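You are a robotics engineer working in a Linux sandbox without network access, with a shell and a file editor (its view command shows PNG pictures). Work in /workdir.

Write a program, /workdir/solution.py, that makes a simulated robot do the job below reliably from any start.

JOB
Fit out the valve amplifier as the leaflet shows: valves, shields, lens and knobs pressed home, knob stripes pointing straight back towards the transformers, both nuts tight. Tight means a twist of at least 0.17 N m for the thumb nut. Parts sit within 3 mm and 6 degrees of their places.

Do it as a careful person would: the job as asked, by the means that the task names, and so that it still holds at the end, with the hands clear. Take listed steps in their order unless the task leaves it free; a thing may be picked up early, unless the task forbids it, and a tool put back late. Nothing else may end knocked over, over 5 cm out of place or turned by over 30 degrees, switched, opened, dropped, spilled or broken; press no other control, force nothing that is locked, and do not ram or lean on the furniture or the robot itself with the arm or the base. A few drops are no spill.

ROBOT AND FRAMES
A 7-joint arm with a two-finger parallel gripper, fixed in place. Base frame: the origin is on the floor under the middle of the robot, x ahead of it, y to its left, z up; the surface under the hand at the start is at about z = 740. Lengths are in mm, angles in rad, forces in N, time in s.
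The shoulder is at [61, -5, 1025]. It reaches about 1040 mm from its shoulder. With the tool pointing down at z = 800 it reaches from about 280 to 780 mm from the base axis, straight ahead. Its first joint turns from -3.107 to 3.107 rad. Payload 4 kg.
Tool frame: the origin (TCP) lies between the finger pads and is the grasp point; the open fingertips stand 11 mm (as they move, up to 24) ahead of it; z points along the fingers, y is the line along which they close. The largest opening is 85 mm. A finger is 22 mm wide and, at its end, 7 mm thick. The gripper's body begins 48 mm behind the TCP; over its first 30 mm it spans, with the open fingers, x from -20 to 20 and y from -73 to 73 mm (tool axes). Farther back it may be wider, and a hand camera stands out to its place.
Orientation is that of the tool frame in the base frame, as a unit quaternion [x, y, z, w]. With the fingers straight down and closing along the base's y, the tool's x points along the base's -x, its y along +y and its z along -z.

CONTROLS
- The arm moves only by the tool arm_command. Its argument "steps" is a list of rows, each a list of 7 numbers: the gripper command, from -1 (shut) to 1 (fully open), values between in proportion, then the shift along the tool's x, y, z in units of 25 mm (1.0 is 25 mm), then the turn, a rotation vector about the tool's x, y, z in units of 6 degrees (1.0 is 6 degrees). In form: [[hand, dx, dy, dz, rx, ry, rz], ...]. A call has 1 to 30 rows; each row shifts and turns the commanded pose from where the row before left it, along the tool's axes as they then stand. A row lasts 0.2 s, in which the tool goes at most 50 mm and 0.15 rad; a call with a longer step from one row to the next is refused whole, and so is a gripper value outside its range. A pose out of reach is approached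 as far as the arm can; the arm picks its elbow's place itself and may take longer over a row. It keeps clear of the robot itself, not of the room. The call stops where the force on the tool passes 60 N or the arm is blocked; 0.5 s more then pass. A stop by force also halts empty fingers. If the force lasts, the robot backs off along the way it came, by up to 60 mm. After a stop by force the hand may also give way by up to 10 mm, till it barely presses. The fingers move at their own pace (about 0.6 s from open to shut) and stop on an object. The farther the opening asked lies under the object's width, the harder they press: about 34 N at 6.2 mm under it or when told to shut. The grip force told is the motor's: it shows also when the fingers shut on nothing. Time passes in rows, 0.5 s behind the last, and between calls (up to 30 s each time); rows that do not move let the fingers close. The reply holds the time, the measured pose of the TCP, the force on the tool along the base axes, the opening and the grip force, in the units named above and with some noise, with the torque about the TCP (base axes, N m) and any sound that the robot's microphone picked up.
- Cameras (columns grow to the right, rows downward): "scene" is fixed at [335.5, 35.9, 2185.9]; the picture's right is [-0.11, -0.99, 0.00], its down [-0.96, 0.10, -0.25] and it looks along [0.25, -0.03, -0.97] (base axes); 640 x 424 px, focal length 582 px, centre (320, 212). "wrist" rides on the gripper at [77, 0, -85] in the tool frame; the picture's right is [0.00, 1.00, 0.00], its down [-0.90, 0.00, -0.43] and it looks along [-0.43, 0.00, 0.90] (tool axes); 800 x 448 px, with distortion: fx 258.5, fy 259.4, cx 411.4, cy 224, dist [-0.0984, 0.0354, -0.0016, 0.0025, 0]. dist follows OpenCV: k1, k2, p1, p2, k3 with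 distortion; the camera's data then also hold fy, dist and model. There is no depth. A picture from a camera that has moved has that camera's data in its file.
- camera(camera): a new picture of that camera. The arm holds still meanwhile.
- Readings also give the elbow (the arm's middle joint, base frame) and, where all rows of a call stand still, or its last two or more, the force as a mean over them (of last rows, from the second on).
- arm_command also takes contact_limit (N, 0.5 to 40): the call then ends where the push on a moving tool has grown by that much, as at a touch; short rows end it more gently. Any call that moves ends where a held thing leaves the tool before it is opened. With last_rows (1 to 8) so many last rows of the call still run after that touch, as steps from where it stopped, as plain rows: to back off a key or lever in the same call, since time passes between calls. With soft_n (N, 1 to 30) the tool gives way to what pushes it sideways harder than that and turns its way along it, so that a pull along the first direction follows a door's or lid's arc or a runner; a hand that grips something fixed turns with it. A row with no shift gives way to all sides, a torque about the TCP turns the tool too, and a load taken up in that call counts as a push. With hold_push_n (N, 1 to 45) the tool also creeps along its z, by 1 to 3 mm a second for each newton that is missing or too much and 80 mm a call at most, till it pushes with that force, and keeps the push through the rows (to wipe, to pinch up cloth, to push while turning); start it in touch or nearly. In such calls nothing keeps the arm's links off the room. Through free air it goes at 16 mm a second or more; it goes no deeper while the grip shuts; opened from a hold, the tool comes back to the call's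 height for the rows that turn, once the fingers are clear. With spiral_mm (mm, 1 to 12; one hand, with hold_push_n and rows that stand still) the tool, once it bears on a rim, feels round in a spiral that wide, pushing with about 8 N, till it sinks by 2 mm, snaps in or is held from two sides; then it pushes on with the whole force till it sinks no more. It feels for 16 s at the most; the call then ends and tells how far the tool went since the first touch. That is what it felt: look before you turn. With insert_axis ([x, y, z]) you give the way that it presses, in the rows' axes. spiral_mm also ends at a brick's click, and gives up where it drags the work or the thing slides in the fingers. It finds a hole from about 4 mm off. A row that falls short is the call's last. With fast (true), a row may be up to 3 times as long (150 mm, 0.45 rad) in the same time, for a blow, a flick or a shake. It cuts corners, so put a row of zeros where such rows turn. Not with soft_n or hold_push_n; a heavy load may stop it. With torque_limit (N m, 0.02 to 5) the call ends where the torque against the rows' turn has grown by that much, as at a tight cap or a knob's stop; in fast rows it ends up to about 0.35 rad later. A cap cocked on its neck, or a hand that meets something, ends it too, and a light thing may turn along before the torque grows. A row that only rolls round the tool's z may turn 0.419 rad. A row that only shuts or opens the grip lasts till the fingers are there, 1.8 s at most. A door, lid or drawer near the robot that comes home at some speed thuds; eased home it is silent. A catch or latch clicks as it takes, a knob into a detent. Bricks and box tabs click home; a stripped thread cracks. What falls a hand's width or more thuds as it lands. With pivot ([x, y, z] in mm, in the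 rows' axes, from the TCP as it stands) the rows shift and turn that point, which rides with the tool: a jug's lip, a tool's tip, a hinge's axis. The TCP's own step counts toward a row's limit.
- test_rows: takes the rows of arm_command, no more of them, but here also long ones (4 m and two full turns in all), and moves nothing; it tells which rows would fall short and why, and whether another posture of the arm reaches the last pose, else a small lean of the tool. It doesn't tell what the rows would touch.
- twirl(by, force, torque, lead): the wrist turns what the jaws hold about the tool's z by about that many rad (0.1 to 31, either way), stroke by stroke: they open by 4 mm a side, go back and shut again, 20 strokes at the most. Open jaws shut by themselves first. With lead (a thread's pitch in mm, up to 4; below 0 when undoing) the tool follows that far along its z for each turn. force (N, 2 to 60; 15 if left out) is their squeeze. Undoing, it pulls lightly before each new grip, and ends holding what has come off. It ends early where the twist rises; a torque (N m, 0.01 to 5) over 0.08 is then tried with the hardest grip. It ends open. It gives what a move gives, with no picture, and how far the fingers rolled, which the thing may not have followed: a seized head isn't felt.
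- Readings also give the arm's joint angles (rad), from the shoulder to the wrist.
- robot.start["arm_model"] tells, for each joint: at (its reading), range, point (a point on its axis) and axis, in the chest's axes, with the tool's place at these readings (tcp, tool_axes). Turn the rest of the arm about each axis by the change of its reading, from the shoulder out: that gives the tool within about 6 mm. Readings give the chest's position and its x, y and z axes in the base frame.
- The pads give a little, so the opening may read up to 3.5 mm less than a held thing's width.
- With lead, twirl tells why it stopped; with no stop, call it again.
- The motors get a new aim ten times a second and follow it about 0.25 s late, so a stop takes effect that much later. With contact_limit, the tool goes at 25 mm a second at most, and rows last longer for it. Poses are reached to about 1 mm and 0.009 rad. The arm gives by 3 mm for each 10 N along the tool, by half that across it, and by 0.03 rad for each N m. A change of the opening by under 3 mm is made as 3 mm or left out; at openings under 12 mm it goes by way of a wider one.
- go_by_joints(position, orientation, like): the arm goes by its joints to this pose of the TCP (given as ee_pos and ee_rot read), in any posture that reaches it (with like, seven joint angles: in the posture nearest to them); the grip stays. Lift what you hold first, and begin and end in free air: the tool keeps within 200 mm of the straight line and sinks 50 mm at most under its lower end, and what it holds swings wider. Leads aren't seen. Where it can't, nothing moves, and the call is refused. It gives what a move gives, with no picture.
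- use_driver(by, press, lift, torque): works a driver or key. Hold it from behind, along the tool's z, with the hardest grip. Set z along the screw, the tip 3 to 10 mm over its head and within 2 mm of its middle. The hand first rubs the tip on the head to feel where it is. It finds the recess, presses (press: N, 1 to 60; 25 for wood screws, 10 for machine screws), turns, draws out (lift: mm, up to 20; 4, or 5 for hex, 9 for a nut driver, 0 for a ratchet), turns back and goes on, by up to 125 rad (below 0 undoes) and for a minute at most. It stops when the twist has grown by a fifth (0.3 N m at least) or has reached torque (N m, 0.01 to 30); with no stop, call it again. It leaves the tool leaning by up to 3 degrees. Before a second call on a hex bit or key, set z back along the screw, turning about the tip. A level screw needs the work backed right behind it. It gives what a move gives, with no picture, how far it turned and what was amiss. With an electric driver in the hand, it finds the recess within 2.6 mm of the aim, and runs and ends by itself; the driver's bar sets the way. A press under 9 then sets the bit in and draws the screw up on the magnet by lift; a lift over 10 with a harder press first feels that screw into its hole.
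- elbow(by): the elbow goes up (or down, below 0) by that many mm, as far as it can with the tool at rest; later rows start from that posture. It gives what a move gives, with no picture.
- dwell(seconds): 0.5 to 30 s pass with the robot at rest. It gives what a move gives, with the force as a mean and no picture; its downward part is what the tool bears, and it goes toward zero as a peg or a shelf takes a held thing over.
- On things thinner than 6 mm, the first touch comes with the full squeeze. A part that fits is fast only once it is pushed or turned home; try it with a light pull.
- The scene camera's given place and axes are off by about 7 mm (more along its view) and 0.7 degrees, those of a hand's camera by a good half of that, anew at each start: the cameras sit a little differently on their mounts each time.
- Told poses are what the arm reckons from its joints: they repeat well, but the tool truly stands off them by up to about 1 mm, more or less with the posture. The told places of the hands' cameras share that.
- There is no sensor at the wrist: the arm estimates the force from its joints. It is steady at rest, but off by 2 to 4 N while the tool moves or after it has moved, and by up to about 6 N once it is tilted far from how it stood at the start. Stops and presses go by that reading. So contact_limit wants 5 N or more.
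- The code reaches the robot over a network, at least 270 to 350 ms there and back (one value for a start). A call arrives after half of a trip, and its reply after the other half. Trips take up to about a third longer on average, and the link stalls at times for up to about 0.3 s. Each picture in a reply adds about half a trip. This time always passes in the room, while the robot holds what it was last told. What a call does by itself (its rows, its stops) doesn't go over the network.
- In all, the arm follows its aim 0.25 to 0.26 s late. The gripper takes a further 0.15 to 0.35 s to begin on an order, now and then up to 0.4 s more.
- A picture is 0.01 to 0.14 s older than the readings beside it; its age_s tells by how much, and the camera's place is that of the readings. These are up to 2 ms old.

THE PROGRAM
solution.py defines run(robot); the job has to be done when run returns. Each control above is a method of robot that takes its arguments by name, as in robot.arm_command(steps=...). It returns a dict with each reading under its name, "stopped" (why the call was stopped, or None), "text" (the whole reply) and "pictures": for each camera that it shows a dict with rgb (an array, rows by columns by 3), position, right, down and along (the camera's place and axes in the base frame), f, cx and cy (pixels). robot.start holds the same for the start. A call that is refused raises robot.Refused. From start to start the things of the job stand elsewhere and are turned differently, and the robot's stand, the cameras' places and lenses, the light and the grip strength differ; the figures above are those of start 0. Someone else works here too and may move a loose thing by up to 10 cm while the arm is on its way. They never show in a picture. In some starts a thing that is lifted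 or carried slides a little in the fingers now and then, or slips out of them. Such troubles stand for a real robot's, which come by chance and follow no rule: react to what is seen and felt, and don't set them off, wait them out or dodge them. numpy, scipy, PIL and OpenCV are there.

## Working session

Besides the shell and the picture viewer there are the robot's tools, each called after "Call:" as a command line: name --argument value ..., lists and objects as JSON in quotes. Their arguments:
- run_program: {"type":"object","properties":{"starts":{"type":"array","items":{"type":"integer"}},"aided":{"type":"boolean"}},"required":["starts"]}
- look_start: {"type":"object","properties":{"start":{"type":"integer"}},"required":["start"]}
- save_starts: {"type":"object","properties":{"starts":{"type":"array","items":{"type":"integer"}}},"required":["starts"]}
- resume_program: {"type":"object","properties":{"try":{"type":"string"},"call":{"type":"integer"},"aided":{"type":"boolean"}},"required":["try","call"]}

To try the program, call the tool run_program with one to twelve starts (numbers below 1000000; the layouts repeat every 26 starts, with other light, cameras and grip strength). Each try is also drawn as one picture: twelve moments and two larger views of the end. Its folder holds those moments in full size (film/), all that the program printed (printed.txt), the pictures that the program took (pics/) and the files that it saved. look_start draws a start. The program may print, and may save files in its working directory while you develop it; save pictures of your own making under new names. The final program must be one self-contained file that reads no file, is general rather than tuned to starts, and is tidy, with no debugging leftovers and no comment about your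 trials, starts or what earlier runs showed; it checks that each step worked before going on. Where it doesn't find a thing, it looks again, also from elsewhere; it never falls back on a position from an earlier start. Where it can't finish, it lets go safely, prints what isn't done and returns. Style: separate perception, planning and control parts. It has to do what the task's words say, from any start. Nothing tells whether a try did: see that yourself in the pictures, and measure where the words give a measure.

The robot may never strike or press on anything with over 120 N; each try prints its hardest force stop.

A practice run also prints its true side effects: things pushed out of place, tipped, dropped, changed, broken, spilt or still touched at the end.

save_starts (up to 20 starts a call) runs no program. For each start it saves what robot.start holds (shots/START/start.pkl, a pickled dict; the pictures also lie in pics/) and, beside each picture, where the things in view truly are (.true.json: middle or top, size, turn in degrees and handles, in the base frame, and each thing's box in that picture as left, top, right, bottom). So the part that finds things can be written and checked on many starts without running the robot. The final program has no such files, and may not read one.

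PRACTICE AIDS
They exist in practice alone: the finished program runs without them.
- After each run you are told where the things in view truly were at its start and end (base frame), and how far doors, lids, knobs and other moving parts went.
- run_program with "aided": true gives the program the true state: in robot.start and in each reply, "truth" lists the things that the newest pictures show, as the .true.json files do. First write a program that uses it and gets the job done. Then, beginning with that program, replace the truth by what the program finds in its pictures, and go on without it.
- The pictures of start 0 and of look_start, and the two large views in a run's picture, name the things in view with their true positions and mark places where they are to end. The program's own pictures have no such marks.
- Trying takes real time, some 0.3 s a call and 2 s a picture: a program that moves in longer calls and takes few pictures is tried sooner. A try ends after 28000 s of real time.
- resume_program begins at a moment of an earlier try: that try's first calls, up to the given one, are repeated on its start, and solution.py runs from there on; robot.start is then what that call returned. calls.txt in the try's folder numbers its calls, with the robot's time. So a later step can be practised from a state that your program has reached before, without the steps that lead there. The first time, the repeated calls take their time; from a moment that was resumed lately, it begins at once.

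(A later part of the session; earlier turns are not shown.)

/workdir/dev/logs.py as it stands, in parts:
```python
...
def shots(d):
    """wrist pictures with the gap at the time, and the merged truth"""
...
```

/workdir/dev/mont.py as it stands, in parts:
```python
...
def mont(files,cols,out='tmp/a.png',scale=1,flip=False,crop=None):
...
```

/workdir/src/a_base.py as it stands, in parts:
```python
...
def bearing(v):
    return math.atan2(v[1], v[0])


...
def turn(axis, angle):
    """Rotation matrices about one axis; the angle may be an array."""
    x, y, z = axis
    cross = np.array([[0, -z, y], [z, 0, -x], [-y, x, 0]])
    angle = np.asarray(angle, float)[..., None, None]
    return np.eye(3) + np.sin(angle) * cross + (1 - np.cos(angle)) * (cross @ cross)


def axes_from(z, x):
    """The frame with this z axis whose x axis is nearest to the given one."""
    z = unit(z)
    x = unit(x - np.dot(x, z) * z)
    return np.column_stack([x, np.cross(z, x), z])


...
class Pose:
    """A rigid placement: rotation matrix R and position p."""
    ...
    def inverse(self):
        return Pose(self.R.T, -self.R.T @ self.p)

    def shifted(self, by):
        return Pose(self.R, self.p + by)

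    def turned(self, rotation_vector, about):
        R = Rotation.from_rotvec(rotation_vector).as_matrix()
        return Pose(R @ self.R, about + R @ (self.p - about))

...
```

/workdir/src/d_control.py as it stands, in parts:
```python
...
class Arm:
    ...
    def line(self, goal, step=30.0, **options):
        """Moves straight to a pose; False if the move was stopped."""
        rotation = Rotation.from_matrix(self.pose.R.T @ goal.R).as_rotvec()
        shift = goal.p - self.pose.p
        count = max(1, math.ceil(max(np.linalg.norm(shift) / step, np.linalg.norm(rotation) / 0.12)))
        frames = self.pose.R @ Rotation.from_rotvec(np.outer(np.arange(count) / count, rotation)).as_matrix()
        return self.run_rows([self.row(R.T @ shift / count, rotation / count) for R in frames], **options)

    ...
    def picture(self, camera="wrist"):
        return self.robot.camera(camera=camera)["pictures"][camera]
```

View /workdir/tmp/a.png

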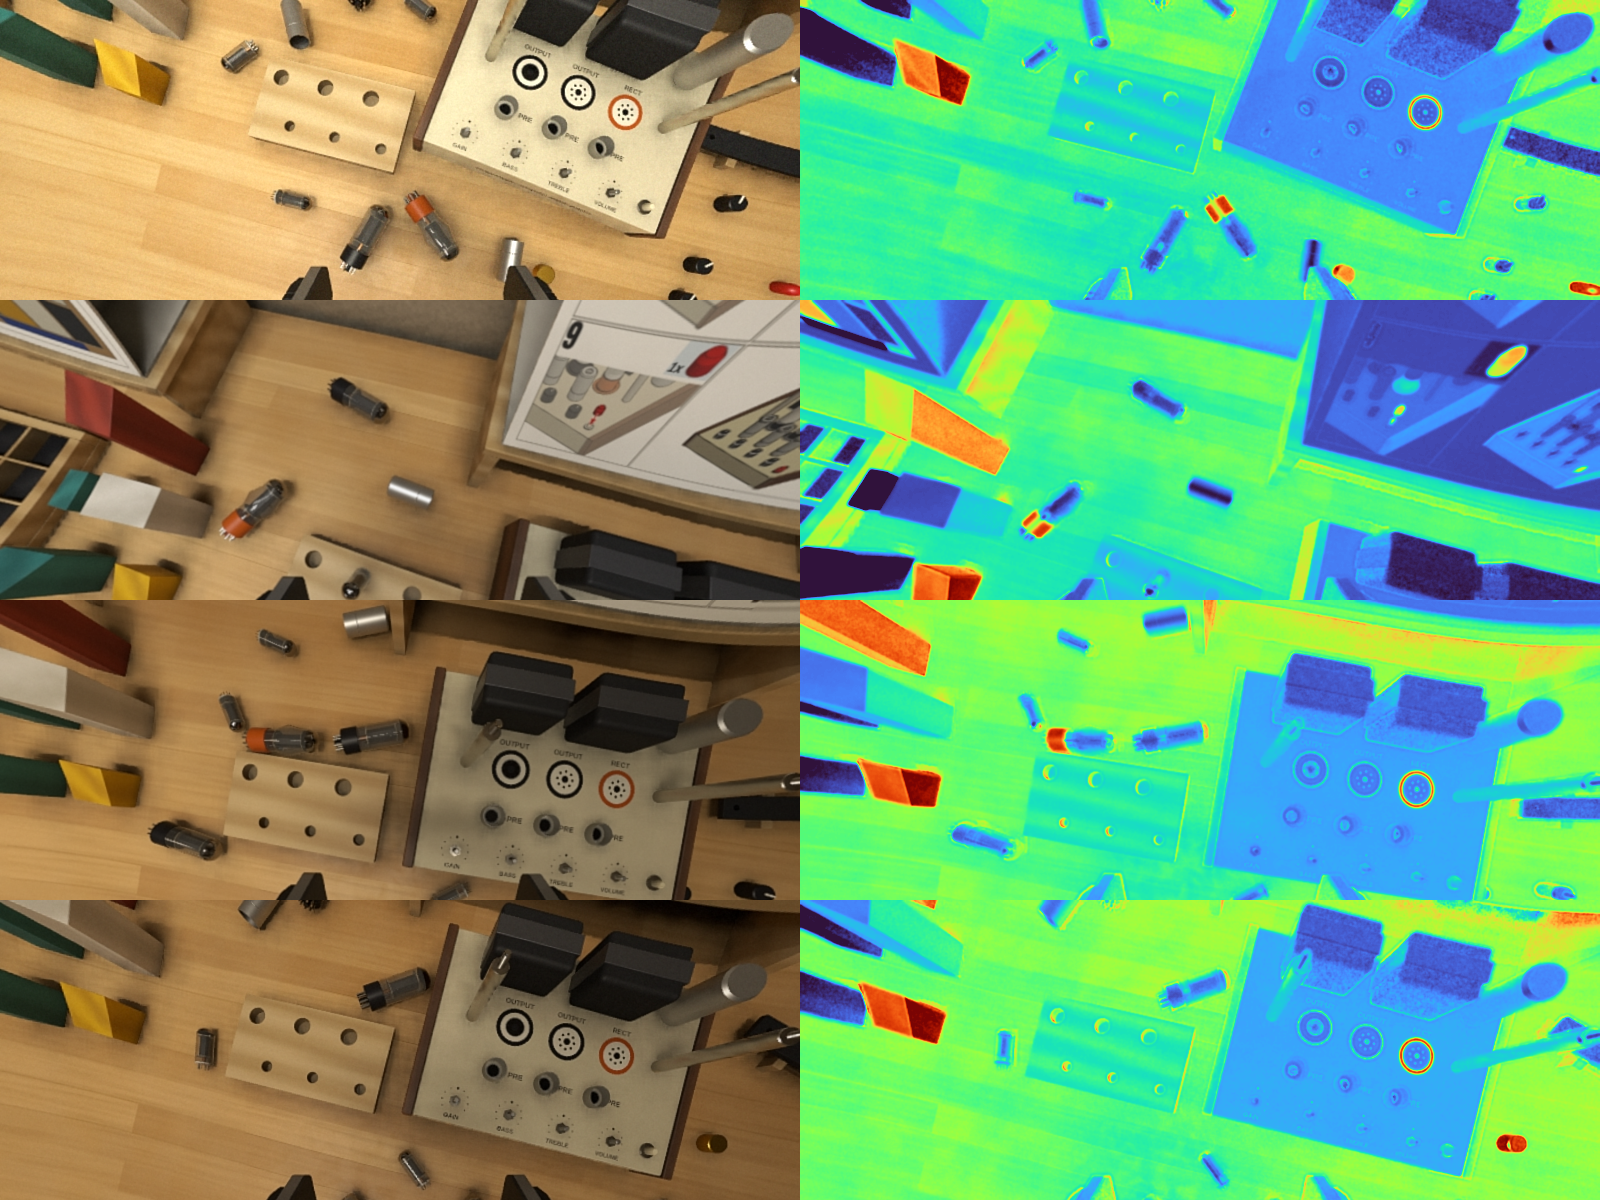

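```bash
cd /workdir; cat > src/a2_things.py <<'E'

# ---- The hand, in the tool frame ----

FULL_OPENING = 85.0
PAD_WIDTH, PAD_LENGTH = 22.0, 37.5
CAMERA_ON_HAND = Pose(axes_from([-0.43, 0, 0.9027], Y), [77, 0, -85])


def fingertip(opening):
    """How far the fingertips stand ahead of the TCP; they swing forward as they shut."""
    return 24 - 57.15 * (0.995 - math.sqrt(1 - ((opening / 2 - 5.6) / 57.15) ** 2))


def finger_pieces(opening):
    """One finger as lofts between rectangles (z, x from, x to, y from, y to); the pad comes first."""
    y, z = opening / 2, fingertip(opening)
    crank = -62 - 0.27 * opening
    return [((z, -11, 11, y, y + 7), (z - PAD_LENGTH, -11, 11, y, y + 7)),
            ((z - 6, -7.5, 7.5, y + 7, y + 13), (z - 38, -7.5, 7.5, y + 7, y + 13)),
            ((z - 36, -14, 14, y, y + 14), (z - 46, -19, 19, y, y + 30)),
            ((z - 46, -14, 14, y + 17, y + 31), (crank + 3, -14, 14, 52, 68)),
            ((z - 46, -19, 19, y, y + 14), (-77, -19, 19, 6, 20))]


HAND_PIECES = [((-48, -20, 20, -22, 22), (-75, -30, 30, -42, 42)),
               ((-66, -14, 14, -68, 68), (-93, -14, 14, -68, 68)),
               ((-75, -30, 30, -42, 42), (-100, -38, 38, -42, 42))]
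WRIST_PIECES = [((-100, -38, 38, -36, 36), (-310, -45, 45, -43, 43)),
                ((-83, -55, -35, -17, 17), (-118, -55, -35, -17, 17)),
                ((-82, 66, 90, -14, 14), (-110, 66, 99, -14, 14)),
                ((-105, 45, 85, -14, 14), (-128, 37, 70, -14, 14)),
                ((-143, 37, 78, -46, 46), (-167, 37, 78, -46, 46))]


def loft_points(piece, spacing=1000.0):
    """Points on the surface of a loft; with a wide spacing, just its corners."""
    front, back = np.array(piece, float)
    sizes = abs(front[0] - back[0]), max(front[2] - front[1], back[2] - back[1]), front[4] - front[3]
    grid = np.array(list(itertools.product(*(np.linspace(0, 1, math.ceil(s / spacing) + 1) for s in sizes))))
    t, u, v = grid[np.any((grid == 0) | (grid == 1), axis=1)].T
    z, x0, x1, y0, y1 = (front + np.outer(t, back - front)).T
    return np.column_stack([x0 + u * (x1 - x0), y0 + v * (y1 - y0), z])


def both_sides(points):
    return np.vstack([points, points * [1, -1, 1]])


# ---- The amplifier: origin in the middle of its deck, x to the right, y to the back ----

TABLE_Z = 740.0
DECK_HEIGHT = 52.0
RINGS = [(-62, 12), (0, 12), (62, 12)]
COLLARS = [(-75, -42), (-15, -42), (45, -42)]
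DIALS = [(-108, -85), (-46, -85), (16, -85), (78, -85)]
POSTS = [(-112, 12), (112, 12)]
LAMP = (124, -85)
TRANSFORMERS = [(-75, 82), (30, 82)]

E
cat > src/b1_view.py <<'E'

# ======================================================================================
# Perception
# ======================================================================================


class Lens:
    """A camera's place and optics, with the correction of its mounting applied.

    A correction holds a shift and a turn in the camera's axes, a change of scale and a shift of the centre.
    """

    def __init__(self, picture, correction):
        told = Pose(axes_from(picture["along"], np.array(picture["right"])), picture["position"])
        self.error = Pose(Rotation.from_rotvec(correction[3:6]).as_matrix(), correction[:3])
        self.pose = told @ self.error
        self.focal = np.array([picture["f"], picture.get("fy", picture["f"])]) * (1 + correction[6])
        self.centre = np.array([picture["cx"], picture["cy"]]) + correction[7:9]
        self.distortion = np.array(picture.get("dist", np.zeros(5)), float)

    def project(self, points):
        """Pixels of points in the base frame; those behind the camera land far outside the picture."""
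        return self.project_local((np.asarray(points, float) - self.pose.p) @ self.pose.R)

    def project_local(self, local):
        depth = np.maximum(local[..., 2], 1e-3)
        x, y = np.clip(local[..., 0] / depth, -4, 4), np.clip(local[..., 1] / depth, -4, 4)
        k1, k2, p1, p2 = self.distortion[:4]
        r2 = x * x + y * y
        radial = 1 + r2 * (k1 + k2 * r2)
        bent = np.stack([x * radial + 2 * p1 * x * y + p2 * (r2 + 2 * x * x),
                         y * radial + 2 * p2 * x * y + p1 * (r2 + 2 * y * y)], -1)
        return bent * self.focal + self.centre


def sample(image, pixels, outside=0.0):
    """Image values at an array of (column, row) positions with two leading dimensions."""
    pixels = np.asarray(pixels, np.float32)
    return cv2.remap(image, pixels[..., 0], pixels[..., 1], cv2.INTER_LINEAR, borderValue=(outside,) * 3)


def plane_grid(frame, half_x, half_y, step):
    """Points on a frame's xy plane: rows run along its y, columns along its x."""
    x, y = (np.arange(-round(half / step), round(half / step) + 1) * step for half in (half_x, half_y))
    return frame.p + x[None, :, None] * frame.R[:, 0] + y[:, None, None] * frame.R[:, 1]


def fill_hull(mask, pixels, value):
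    cv2.fillConvexPoly(mask, cv2.convexHull(np.clip(pixels, -3000, 3000).round().astype(np.int32)), value)


class View:
    """A picture of the hand camera, with the parts of it that the hand does not hide."""

    def __init__(self, picture, opening, correction):
        self.picture, self.opening = picture, opening
        self.rgb = picture["rgb"].astype(np.float32)
        self.correct(correction)

    def correct(self, correction):
        self.lens = Lens(self.picture, correction)
        to_camera = (CAMERA_ON_HAND @ self.lens.error).inverse()
        fingers = [loft_points(piece, 20) * side for piece in finger_pieces(self.opening)
                   for side in ([1, 1, 1], [1, -1, 1])]
        hidden = np.zeros(self.rgb.shape[:2], np.uint8)
        for points in fingers + [loft_points(piece, 20) for piece in HAND_PIECES]:
            fill_hull(hidden, self.lens.project_local(to_camera(points)), 1)
        margin = 9 if np.any(correction) else 35
        self.clear = 1 - cv2.dilate(hidden, np.ones((margin, margin), np.uint8)).astype(np.float32)

    def flatten(self, image, points):
        """An image's values at a grid of points, and where these are in clear view."""
        pixels = self.lens.project(points)
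        return sample(image, pixels), sample(self.clear, pixels) > 0.99


# ---- The amplifier and the camera's mounting ----


def deck_print(x, y):
    """The brightness of the amplifier's deck at these points, seen from above."""
    def within(places, radius):
        return np.min([np.hypot(x - a, y - b) for a, b in places], axis=0) < radius

    shade = np.where(np.abs(y) < 111, np.where(np.abs(x) < 148, 1.0, np.where(np.abs(x) < 162, 0.15, 0.5)), 0.5)
    shade[within(RINGS, 21) & ~within(RINGS, 16.8)] = 0.1
    shade[within(COLLARS, 12) | within(DIALS + [LAMP], 4)] = 0.5
    for a, b in TRANSFORMERS:
        shade[(np.abs(x - a) < 42) & (np.abs(y - b) < 28)] = 0.1
    return shade.astype(np.float32)


def best_match(image, template, mask=None):
    """The best correlation, and its (x, y) offset from the image's middle in pixels."""
    scores = np.nan_to_num(cv2.matchTemplate(image, template, cv2.TM_CCOEFF_NORMED, mask=mask), posinf=0, neginf=0)
    _, score, _, (u, v) = cv2.minMaxLoc(scores)
    if not (0 < u < scores.shape[1] - 1 and 0 < v < scores.shape[0] - 1):
        return 0.0, np.zeros(2)
    peak = [at + 0.5 * (before - after) / min(before + after - 2 * score, -1e-9)
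            for at, (before, _, after) in ((u, scores[v, u - 1:u + 2]), (v, scores[v - 1:v + 2, u]))]
    return score, np.array(peak) - (np.array(scores.shape[::-1]) - 1) / 2


def match_deck(view, guess, span, step, yaws):
    """Slides and turns the deck's print round a guess; gives the best score and pose."""
    blue, clear = view.flatten(np.sqrt(view.rgb[..., 2]), plane_grid(guess, span + 200, span + 200, step))
    if clear.sum() * step ** 2 < 4e4:
        return 0.0, guess
    blue[~clear] = np.median(blue[clear])
    best = 0.0, guess
    for yaw in yaws:
        x, y, _ = plane_grid(Pose(turn(Z, -yaw), np.zeros(3)), 200, 200, step).transpose(2, 0, 1)
        template = cv2.GaussianBlur(deck_print(x, y), (0, 0), 0.8)
        weight = (np.abs(x) < 170) & (np.abs(y + 10) < 115)
        score, offset = best_match(blue, template, weight.astype(np.float32))
        if score > best[0]:
            best = score, guess @ Pose(turn(Z, yaw), np.append(offset * step, 0))
    return best


def find_amplifier(view):
    """The amplifier's rough pose in a picture, or None."""
    ahead = Pose(np.eye(3), np.append(view.lens.pose.p[:2] * 1.3, TABLE_Z + DECK_HEIGHT))
    _, rough = match_deck(view, ahead, 600, 5.0, np.radians(np.arange(0, 360, 6)))
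    score, pose = match_deck(view, rough, 20, 2.0, np.radians(np.arange(-6, 6.1, 1)))
    return pose if score > 0.5 else None


def mark_template(dial, step):
    """A printed dial or socket ring as a template and its mask."""
    x, y, _ = plane_grid(Pose(np.eye(3), np.zeros(3)), 24, 24, step).transpose(2, 0, 1)
    r = np.hypot(x, y)
    ink, mask = (r > 16.8) & (r < 21), (r > 12.5) & (r < 24)
    if dial:
        ink = np.any([np.hypot(x - 14.5 * math.sin(a), y - 14.5 * math.cos(a)) < (0.8 if a else 1.5)
                      for a in np.radians(np.arange(-120, 121, 30))], axis=0)
        mask = (r > 11.8) & (r < 18) & (y > -13)
    return cv2.GaussianBlur(1 - ink.astype(np.float32), (0, 0), 0.5 / step), mask.astype(np.float32)


def find_marks(view, amp, span):
    """The dials and rings seen near their expected places, as (point on the deck, pixel) pairs."""
    step, found = 0.4, []
    for places, dial, channel, least in ((DIALS, True, 1, 0.5), (RINGS, False, 2, 0.8)):
        template, mask = mark_template(dial, step)
        for x, y in places:
            frame = amp @ Pose(np.eye(3), [x, y, 0])
            patch, clear = view.flatten(view.rgb[..., channel], plane_grid(frame, 24 + span, 24 + span, step))
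            if clear.mean() > 0.9:
                score, offset = best_match(patch, template, mask)
                if score > least:
                    found.append((np.array([x, y, 0.0]), view.lens.project(frame(np.append(offset * step, 0)))))
    return found


def adjust(views, sightings, amp, correction, with_camera):
    """Fits the amplifier's pose, and the camera's correction if asked, to the marks seen in each view.

    The arm's told poses are slightly off in each posture, so each view may also shift a little.
    """
    seen = [(view, *map(np.array, zip(*marks))) for view, marks in zip(views, sightings) if marks]
    spread = np.array([6, 6, 6, 0.015, 0.015, 0.015, 0.003, 2, 2])

    def unpack(v):
        return amp.turned(Z * v[3], amp.p).shifted(v[:3]), v[4:13] * spread if with_camera else correction

    def residuals(v):
        pose, mounting = unpack(v)
        errors = [(Lens(view.picture, mounting).project(pose(points) + shift) - pixels).ravel() / 0.3
                  for (view, points, pixels), shift in zip(seen, v[13:].reshape(-1, 3))]
        return np.concatenate(errors + [v[4:13], v[13:] / 0.4, [(pose.p[2] - TABLE_Z - DECK_HEIGHT) / 0.7]])

    start = np.concatenate([np.zeros(4), correction / spread, np.zeros(3 * len(seen))])
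    return unpack(least_squares(residuals, start, loss="soft_l1", f_scale=2, x_scale="jac").x)


def calibrate(views, amp):
    """The amplifier's exact pose and the camera's correction, or None if too few marks are seen."""
    correction = np.zeros(9)
    guesses = [match_deck(view, amp, 20, 2.0, np.radians(np.arange(-3, 3.1, 1)))[1] for view in views]
    for span in (4.0, 2.5, 2.0):
        sightings = [find_marks(view, guess, span) for view, guess in zip(views, guesses)]
        if sum(len(marks) >= 3 for marks in sightings) < 3:
            return None
        amp, correction = adjust(views, sightings, amp, correction, with_camera=True)
        guesses = [amp] * len(views)
        for view in views:
            view.correct(correction)
    return amp, correction

E
cat > dev/build.sh <<'E'
#!/bin/bash
# build.sh OUT [extra files]
cd /workdir; out=$1; shift; cat src/a*.py src/b*.py src/c*.py src/d*.py $(ls src/e*.py 2>/dev/null) "$@" > $out
E
chmod +x dev/build.sh; git mv 2>/dev/null; mv src/a_base.py src/a1_base.py; dev/build.sh lib.py
cat > tmp/t1.py <<'E'
import sys,time,pickle; sys.path.insert(0,'.')
from dev.logs import *; from dev.mont import *; from lib import *
np.set_printoptions(suppress=True,precision=2,linewidth=200)
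out={}
for s in range(12):
    P,T,_=shots(f'runs/014_start{s}'); V=[View(p,g,np.zeros(9)) for p,g in P]; t=time.time()
    ta=[t for t in T if t['name']=='valve amplifier'][0]
    amp=find_amplifier(V[0]); t1=time.time()
    if amp is None: print(s,'none'); amp=find_amplifier(V[9])
    r0=amp.p[:2]-ta['centre'][:2]
    amp,corr=calibrate(V,amp); out[s]=(amp.R,amp.p,corr)
    S=[find_marks(v,amp,2) for v in V]; e=np.array([v.lens.project(amp(p))-u for v,m in zip(V,S) for p,u in m])
    print(s,r0,amp.p-[*ta['centre'][:2],792],round(math.degrees(bearing(amp.R[:,0]))-ta['yaw'],2),corr*[1,1,1,57,57,57,100,1,1],[len(m) for m in S],e.std().round(2),round(t1-t,1),round(time.time()-t1,1))
pickle.dump(out,open('tmp/cal.pkl','wb'))
v=V[9]; im=v.rgb[:,:,::-1].copy(); im[...,2]+=80*(1-v.clear); cv2.imwrite('tmp/a.png',im*1.3)
E
python tmp/t1.py
```

```text
0 [-0.26 -0.94] [-0.32  0.72 -0.03] -0.14 [-3.27  0.51 -4.44 -0.05  0.18  0.19  0.04 -0.31 -0.61] [5, 6, 7, 7, 7, 1, 0, 0, 0, 7, 7, 0, 0, 2, 5, 3, 0] 0.1 0.7 3.5
1 [-2.01  0.29] [-0.03  1.12 -0.21] 0.07 [ 1.15  0.78 -8.84 -0.07 -0.13  0.21 -0.05 -0.32 -0.46] [7, 6, 7, 6, 7, 2, 3, 1, 0, 7, 7, 0, 0, 3, 3, 2, 0] 0.13 0.7 3.7Traceback (most recent call last):
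  File "/workdir/tmp/t1.py", line 11, in <module>
    amp,corr=calibrate(V,amp); out[s]=(amp.R,amp.p,corr)
    ^^^^^^^^
TypeError: cannot unpack non-iterable NoneType object
```

View /workdir/tmp/a.png

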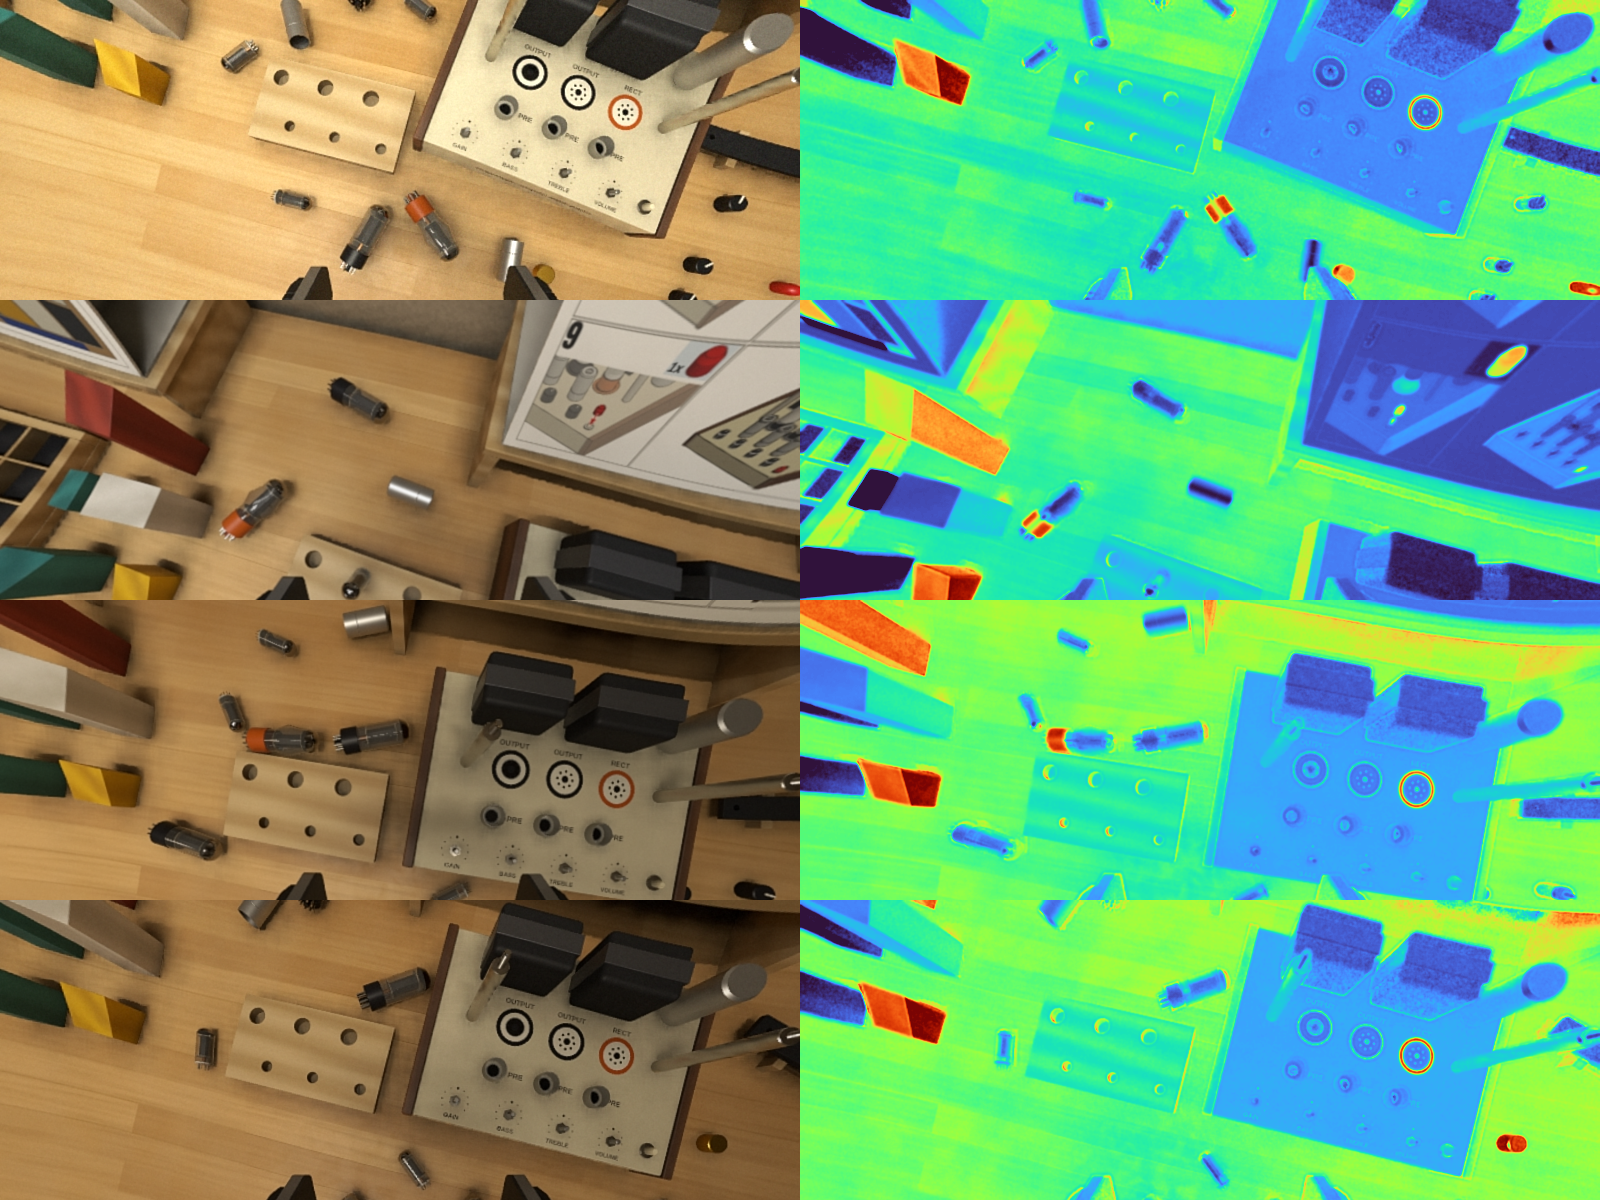

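```bash
cd /workdir; cat > tmp/t2.py <<'E'
import sys,time,pickle; sys.path.insert(0,'.')
from dev.logs import *; from dev.mont import *; from lib import *
np.set_printoptions(suppress=True,precision=2,linewidth=200)
for s in range(12):
    P,T,_=shots(f'runs/014_start{s}'); view=View(*P[0],np.zeros(9))
    ta=[t for t in T if t['name']=='valve amplifier'][0]
    ahead = Pose(np.eye(3), np.append(view.lens.pose.p[:2] * 1.3, 792))
    s0, rough = match_deck(view, ahead, 600, 5.0, np.radians(np.arange(0, 360, 6)))
    s1, pose = match_deck(view, rough, 20, 2.0, np.radians(np.arange(-6, 6.1, 1)))
    print(s,round(s0,2),round(s1,2),pose.p[:2]-ta['centre'][:2],round(math.degrees(bearing(pose.R[:,0]))-ta['yaw'],2))
P,T,_=shots(f'runs/014_start1'); V=[View(p,g,np.zeros(9)) for p,g in P]; amp,corr=calibrate(V,find_amplifier(V[0]))
ims=[]
for h in (0,56,66):
  for i in (0,2,14,15):
    im,_=V[i].flatten(V[i].rgb,plane_grid(amp@Pose(np.diag([1,-1,-1]),[0,70,h]),200,140,1.0)); im=(im[:,:,::-1]*1.6).clip(0,255).astype(np.uint8).copy()
    for x in range(-150,151,50): cv2.line(im,(200+x,0),(200+x,280),(0,160,0),1)
    for y in range(-50,201,50): cv2.line(im,(0,210-y),(400,210-y),(0,160,0),1)
    ims.append(im)
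mont(ims,4)
E
python tmp/t2.py
```

```text
0 0.8 0.83 [-0.26 -0.94] 1.0
1 0.85 0.85 [-2.01  0.29] -0.0
2 0.75 0.73 [4.5  2.93] 1.0
3 0.83 0.85 [-2.02 -1.43] -0.0
4 0.84 0.86 [-2.74 -6.31] 1.0
5 0.6 0.61 [-6.1   9.31] -0.0
6 0.78 0.79 [ 1.86 -7.03] -1.0
7 0.78 0.79 [ 4.15 -0.74] 1.0
8 0.83 0.84 [1.68 0.52] -1.0
9 0.78 0.79 [1.   5.83] 1.0
10 0.8 0.81 [-4.34 10.15] 0.0
11 0.81 0.83 [-1.74  2.24] -1.0
```

View /workdir/tmp/a.png

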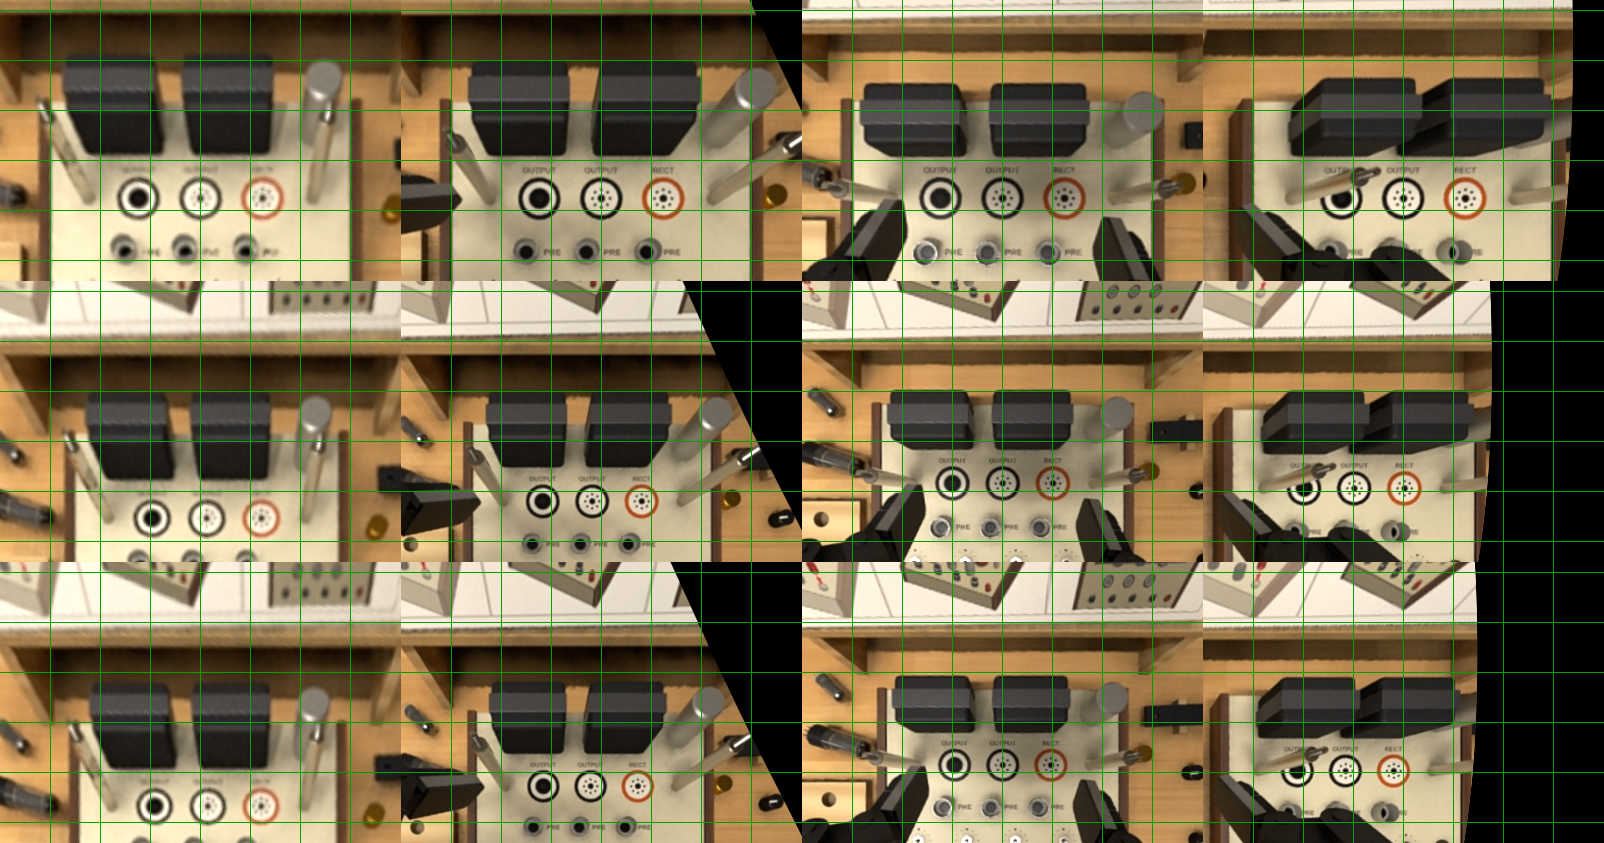

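```bash
cd /workdir; sed -i 's/TRANSFORMERS = .*/TRANSFORMERS = [(-70, 77), (30, 77)]\nCAPACITOR = (113, 76)/' src/a2_things.py; sed -i 's/(np.abs(x - a) < 42) \& (np.abs(y - b) < 28)/(np.abs(x - a) < 39) \& (np.abs(y - b) < 25)/' src/b1_view.py; dev/build.sh lib.py; cat > tmp/t2.py <<'E'
import sys,time,pickle; sys.path.insert(0,'.')
from dev.logs import *; from dev.mont import *; from lib import *
np.set_printoptions(suppress=True,precision=2,linewidth=200)
P,T,_=shots(f'runs/014_start2'); V=[View(p,g,np.zeros(9)) for p,g in P]; amp=find_amplifier(V[0]); ims=[]
for i in (0,1,2,3,4,9):
    view=V[i]; sc,g=match_deck(view, amp, 20, 2.0, np.radians(np.arange(-3, 3.1, 1))); o=[]
    for places, dial, channel in ((DIALS, True, 1), (RINGS, False, 2)):
        template, mask = mark_template(dial, .4)
        for x, y in places:
            patch, clear = view.flatten(view.rgb[..., channel], plane_grid(g @ Pose(np.eye(3), [x, y, 0]), 30, 30, .4))
            s,off=best_match(patch, template, mask); o.append((round(s,2),*(off*.4).round(1).tolist())); ims.append(cv2.cvtColor(cv2.normalize(patch,None,0,255,cv2.NORM_MINMAX).astype(np.uint8),cv2.COLOR_GRAY2BGR))
    print(i,round(sc,2),g.p-amp.p,o)
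mont(ims,7)
E
python tmp/t2.py
```

```text
0 0.68 [-0.11  0.4   0.  ] [(0.6, -2.7, -2.9), (0.64, -0.5, -2.5), (0.58, 2.0, -2.2), (0.51, 4.4, -2.3), (0.76, -1.1, 0.6), (0.74, 1.2, 0.8), (0.71, 3.5, 1.1)]
1 0.55 [ -8.45 -10.57   0.  ] [(0.0, 0.0, 0.0), (0.17, -2.1, -0.2), (0.66, -5.4, -4.5), (0.0, 0.0, 0.0), (0.0, 0.0, 0.0), (0.6, -3.5, 1.7), (0.59, 0.6, -0.5)]
2 0.55 [ -4.47 -12.16   0.  ] [(0.0, 0.0, 0.0), (0.05, -3.1, 0.1), (0.0, 0.0, 0.0), (0.0, 0.0, 0.0), (0.0, 0.0, 0.0), (0.56, -4.4, 2.3), (0.55, 0.1, 0.0)]
3 0.57 [-0.8   8.84  0.  ] [(0.0, 0.0, 0.0), (0.0, 0.0, 0.0), (0.11, 5.1, -1.7), (-0.0, 1.5, 2.5), (0.56, 3.3, -0.8), (0.0, 0.0, 0.0), (0.09, -5.6, -3.2)]
4 0.55 [-6.77 12.34  0.  ] [(0.0, 0.0, 0.0), (0.15, -4.0, 2.0), (0.0, 0.0, 0.0), (0.04, -2.8, 4.9), (0.53, 3.9, 0.0), (0.0, 0.0, 0.0), (0.1, -4.5, -2.8)]
9 0.51 [ 1.95 -9.24  0.  ] [(0.0, 0.0, 0.0), (0.69, 4.8, -5.5), (0.06, 1.6, -0.4), (0.0, 0.0, 0.0), (0.58, 0.2, -0.4), (0.57, 4.5, 2.3), (0.0, 0.0, 0.0)]
```

View /workdir/tmp/a.png

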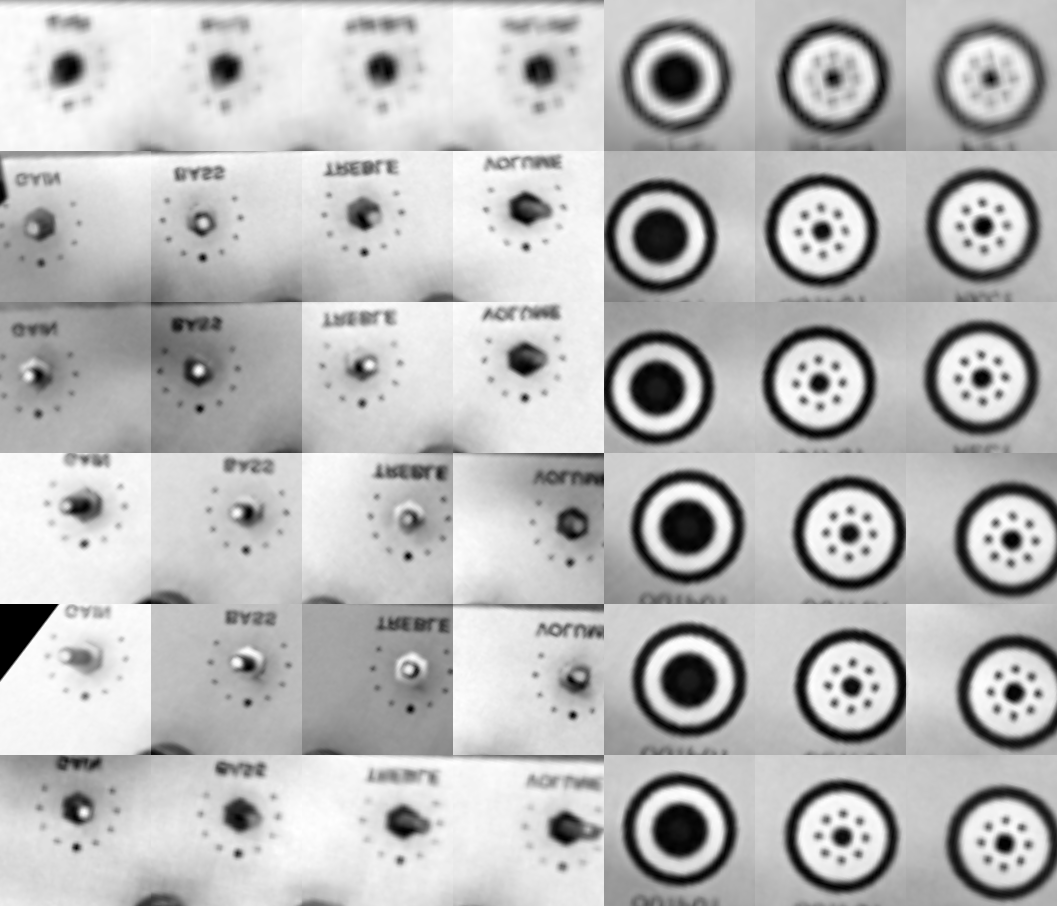

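```bash
cd /workdir; python - <<'E'
import re
s=open('src/b1_view.py').read()
s=s.replace('''def find_marks(view, amp, span):
    """The dials and rings seen near their expected places, as (point on the deck, pixel) pairs."""
    step, found = 0.4, []
    for places, dial, channel, least in ((DIALS, True, 1, 0.5), (RINGS, False, 2, 0.8)):
''','''def find_marks(view, amp, span):
    """The dials and rings seen near their expected places, as (point on the deck, pixel) pairs.

    A wide search allows for a wrong scale, and takes only the rings.
    """
    step, found = 0.4, []
    searches = [(RINGS, False, 2, 0.4)] if span > 8 else [(DIALS, True, 1, 0.5), (RINGS, False, 2, 0.75)]
    for places, dial, channel, least in searches:
''')
s=s.replace('np.array([6, 6, 6, 0.015','np.array([6, 6, 12, 0.015').replace('for span in (4.0, 2.5, 2.0):','for span in (16.0, 5.0, 2.5, 2.0):').replace('''        if sum(len(marks) >= 3 for marks in sightings) < 3:''','''        if sum(len(marks) >= 2 for marks in sightings) < 4:''')
open('src/b1_view.py','w').write(s)
E
dev/build.sh lib.py; python tmp/t1.py
```

```text
0 [ 0.05 -0.98] [-0.33  0.71  0.01] -0.14 [-3.29  0.53 -4.51 -0.05  0.18  0.19  0.05 -0.32 -0.6 ] [5, 6, 7, 7, 7, 1, 0, 0, 0, 7, 7, 0, 0, 2, 4, 3, 0] 0.1 0.7 3.9
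1 [-1.63  0.36] [-0.04  1.12 -0.16] 0.07 [ 1.16  0.81 -8.95 -0.08 -0.13  0.21 -0.03 -0.31 -0.43] [7, 6, 7, 6, 7, 2, 3, 1, 0, 7, 7, 0, 0, 3, 3, 2, 0] 0.13 0.7 4.1
2 [4.68 3.2 ] [-1.35  1.14  0.41] 0.1 [-0.79  0.86 17.77  0.04 -0.24  0.08  0.07 -0.46 -0.4 ] [7, 6, 7, 7, 6, 2, 2, 2, 0, 7, 7, 0, 0, 0, 4, 0, 0] 0.27 0.7 4.4
3 [-1.46 -1.47] [-0.78 -0.46 -0.25] -0.02 [-4.08 -1.41 -5.14 -0.09  0.31 -0.19  0.11 -0.53 -0.37] [7, 6, 7, 7, 7, 4, 4, 3, 0, 7, 7, 1, 0, 0, 3, 0, 0] 0.18 0.7 4.4
4 [-2.54 -6.24] [ 0.27  0.05 -0.  ] -0.01 [-3.16  0.67 -0.42  0.18 -0.49  0.28  0.1  -0.33 -0.49] [4, 6, 7, 6, 7, 3, 4, 1, 0, 7, 7, 1, 0, 0, 3, 0, 0] 0.11 0.7 4.0
5 [-5.71  9.1 ] [-0.    0.58 -0.1 ] 0.01 [-0.29  0.01 -8.05 -0.11 -0.03 -0.25  0.01 -0.04 -0.41] [5, 7, 7, 7, 6, 5, 4, 4, 0, 7, 7, 0, 0, 0, 3, 1, 0] 0.09 0.7 4.3
6 [ 2.29 -7.41] [ 1.33 -0.61 -0.1 ] -0.01 [-2.16 -1.29  7.64 -0.02 -0.61 -0.2  -0.05  0.07 -0.98] [7, 6, 7, 7, 7, 5, 5, 4, 0, 5, 6, 1, 0, 0, 3, 0, 0] 0.26 0.7 4.3
7 [ 4.53 -0.79] [-0.01 -0.03  0.05] -0.0 [-2.38 -0.65  3.21 -0.33 -0.01 -0.03  0.12 -0.39 -0.55] [7, 6, 7, 6, 7, 4, 4, 4, 1, 5, 6, 1, 0, 0, 3, 0, 0] 0.18 0.7 4.0
8 [2.1  0.73] [ 0.55 -0.51 -0.17] -0.04 [-1.08 -1.59  1.84  0.01  0.2  -0.42  0.08 -0.42 -0.69] [6, 6, 7, 7, 7, 1, 1, 2, 0, 7, 7, 0, 0, 3, 5, 2, 0] 0.2 0.7 3.7
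9 [1.14 5.89] [ 0.1  -0.32  0.13] -0.01 [ 1.06 -1.49  4.83  0.08  0.22  0.08 -0.01 -0.44 -0.38] [7, 6, 7, 7, 7, 4, 4, 5, 0, 7, 7, 0, 0, 0, 3, 0, 0] 0.15 0.7 3.9
10 [-4.34  9.81] [-1.57  0.12 -0.42] 0.06 [ 4.37 -3.68 -3.68  0.08  0.4  -0.03  0.02 -0.44 -0.61] [4, 7, 7, 7, 7, 2, 3, 2, 0, 7, 7, 0, 0, 2, 4, 2, 0] 0.3 0.7 4.6
11 [-1.2   2.66] [ 0.78  0.18 -0.41] 0.09 [-0.44 -2.72  3.66  0.13  0.13 -0.31 -0.01 -0.7  -0.85] [7, 7, 7, 7, 7, 3, 4, 2, 0, 7, 7, 0, 0, 0, 3, 0, 0] 0.31 0.7 4.1[ WARN:0@61.428] global loadsave.cpp:1063 imwrite_ Unsupported depth image for selected encoder is fallbacked to CV_8U.
```

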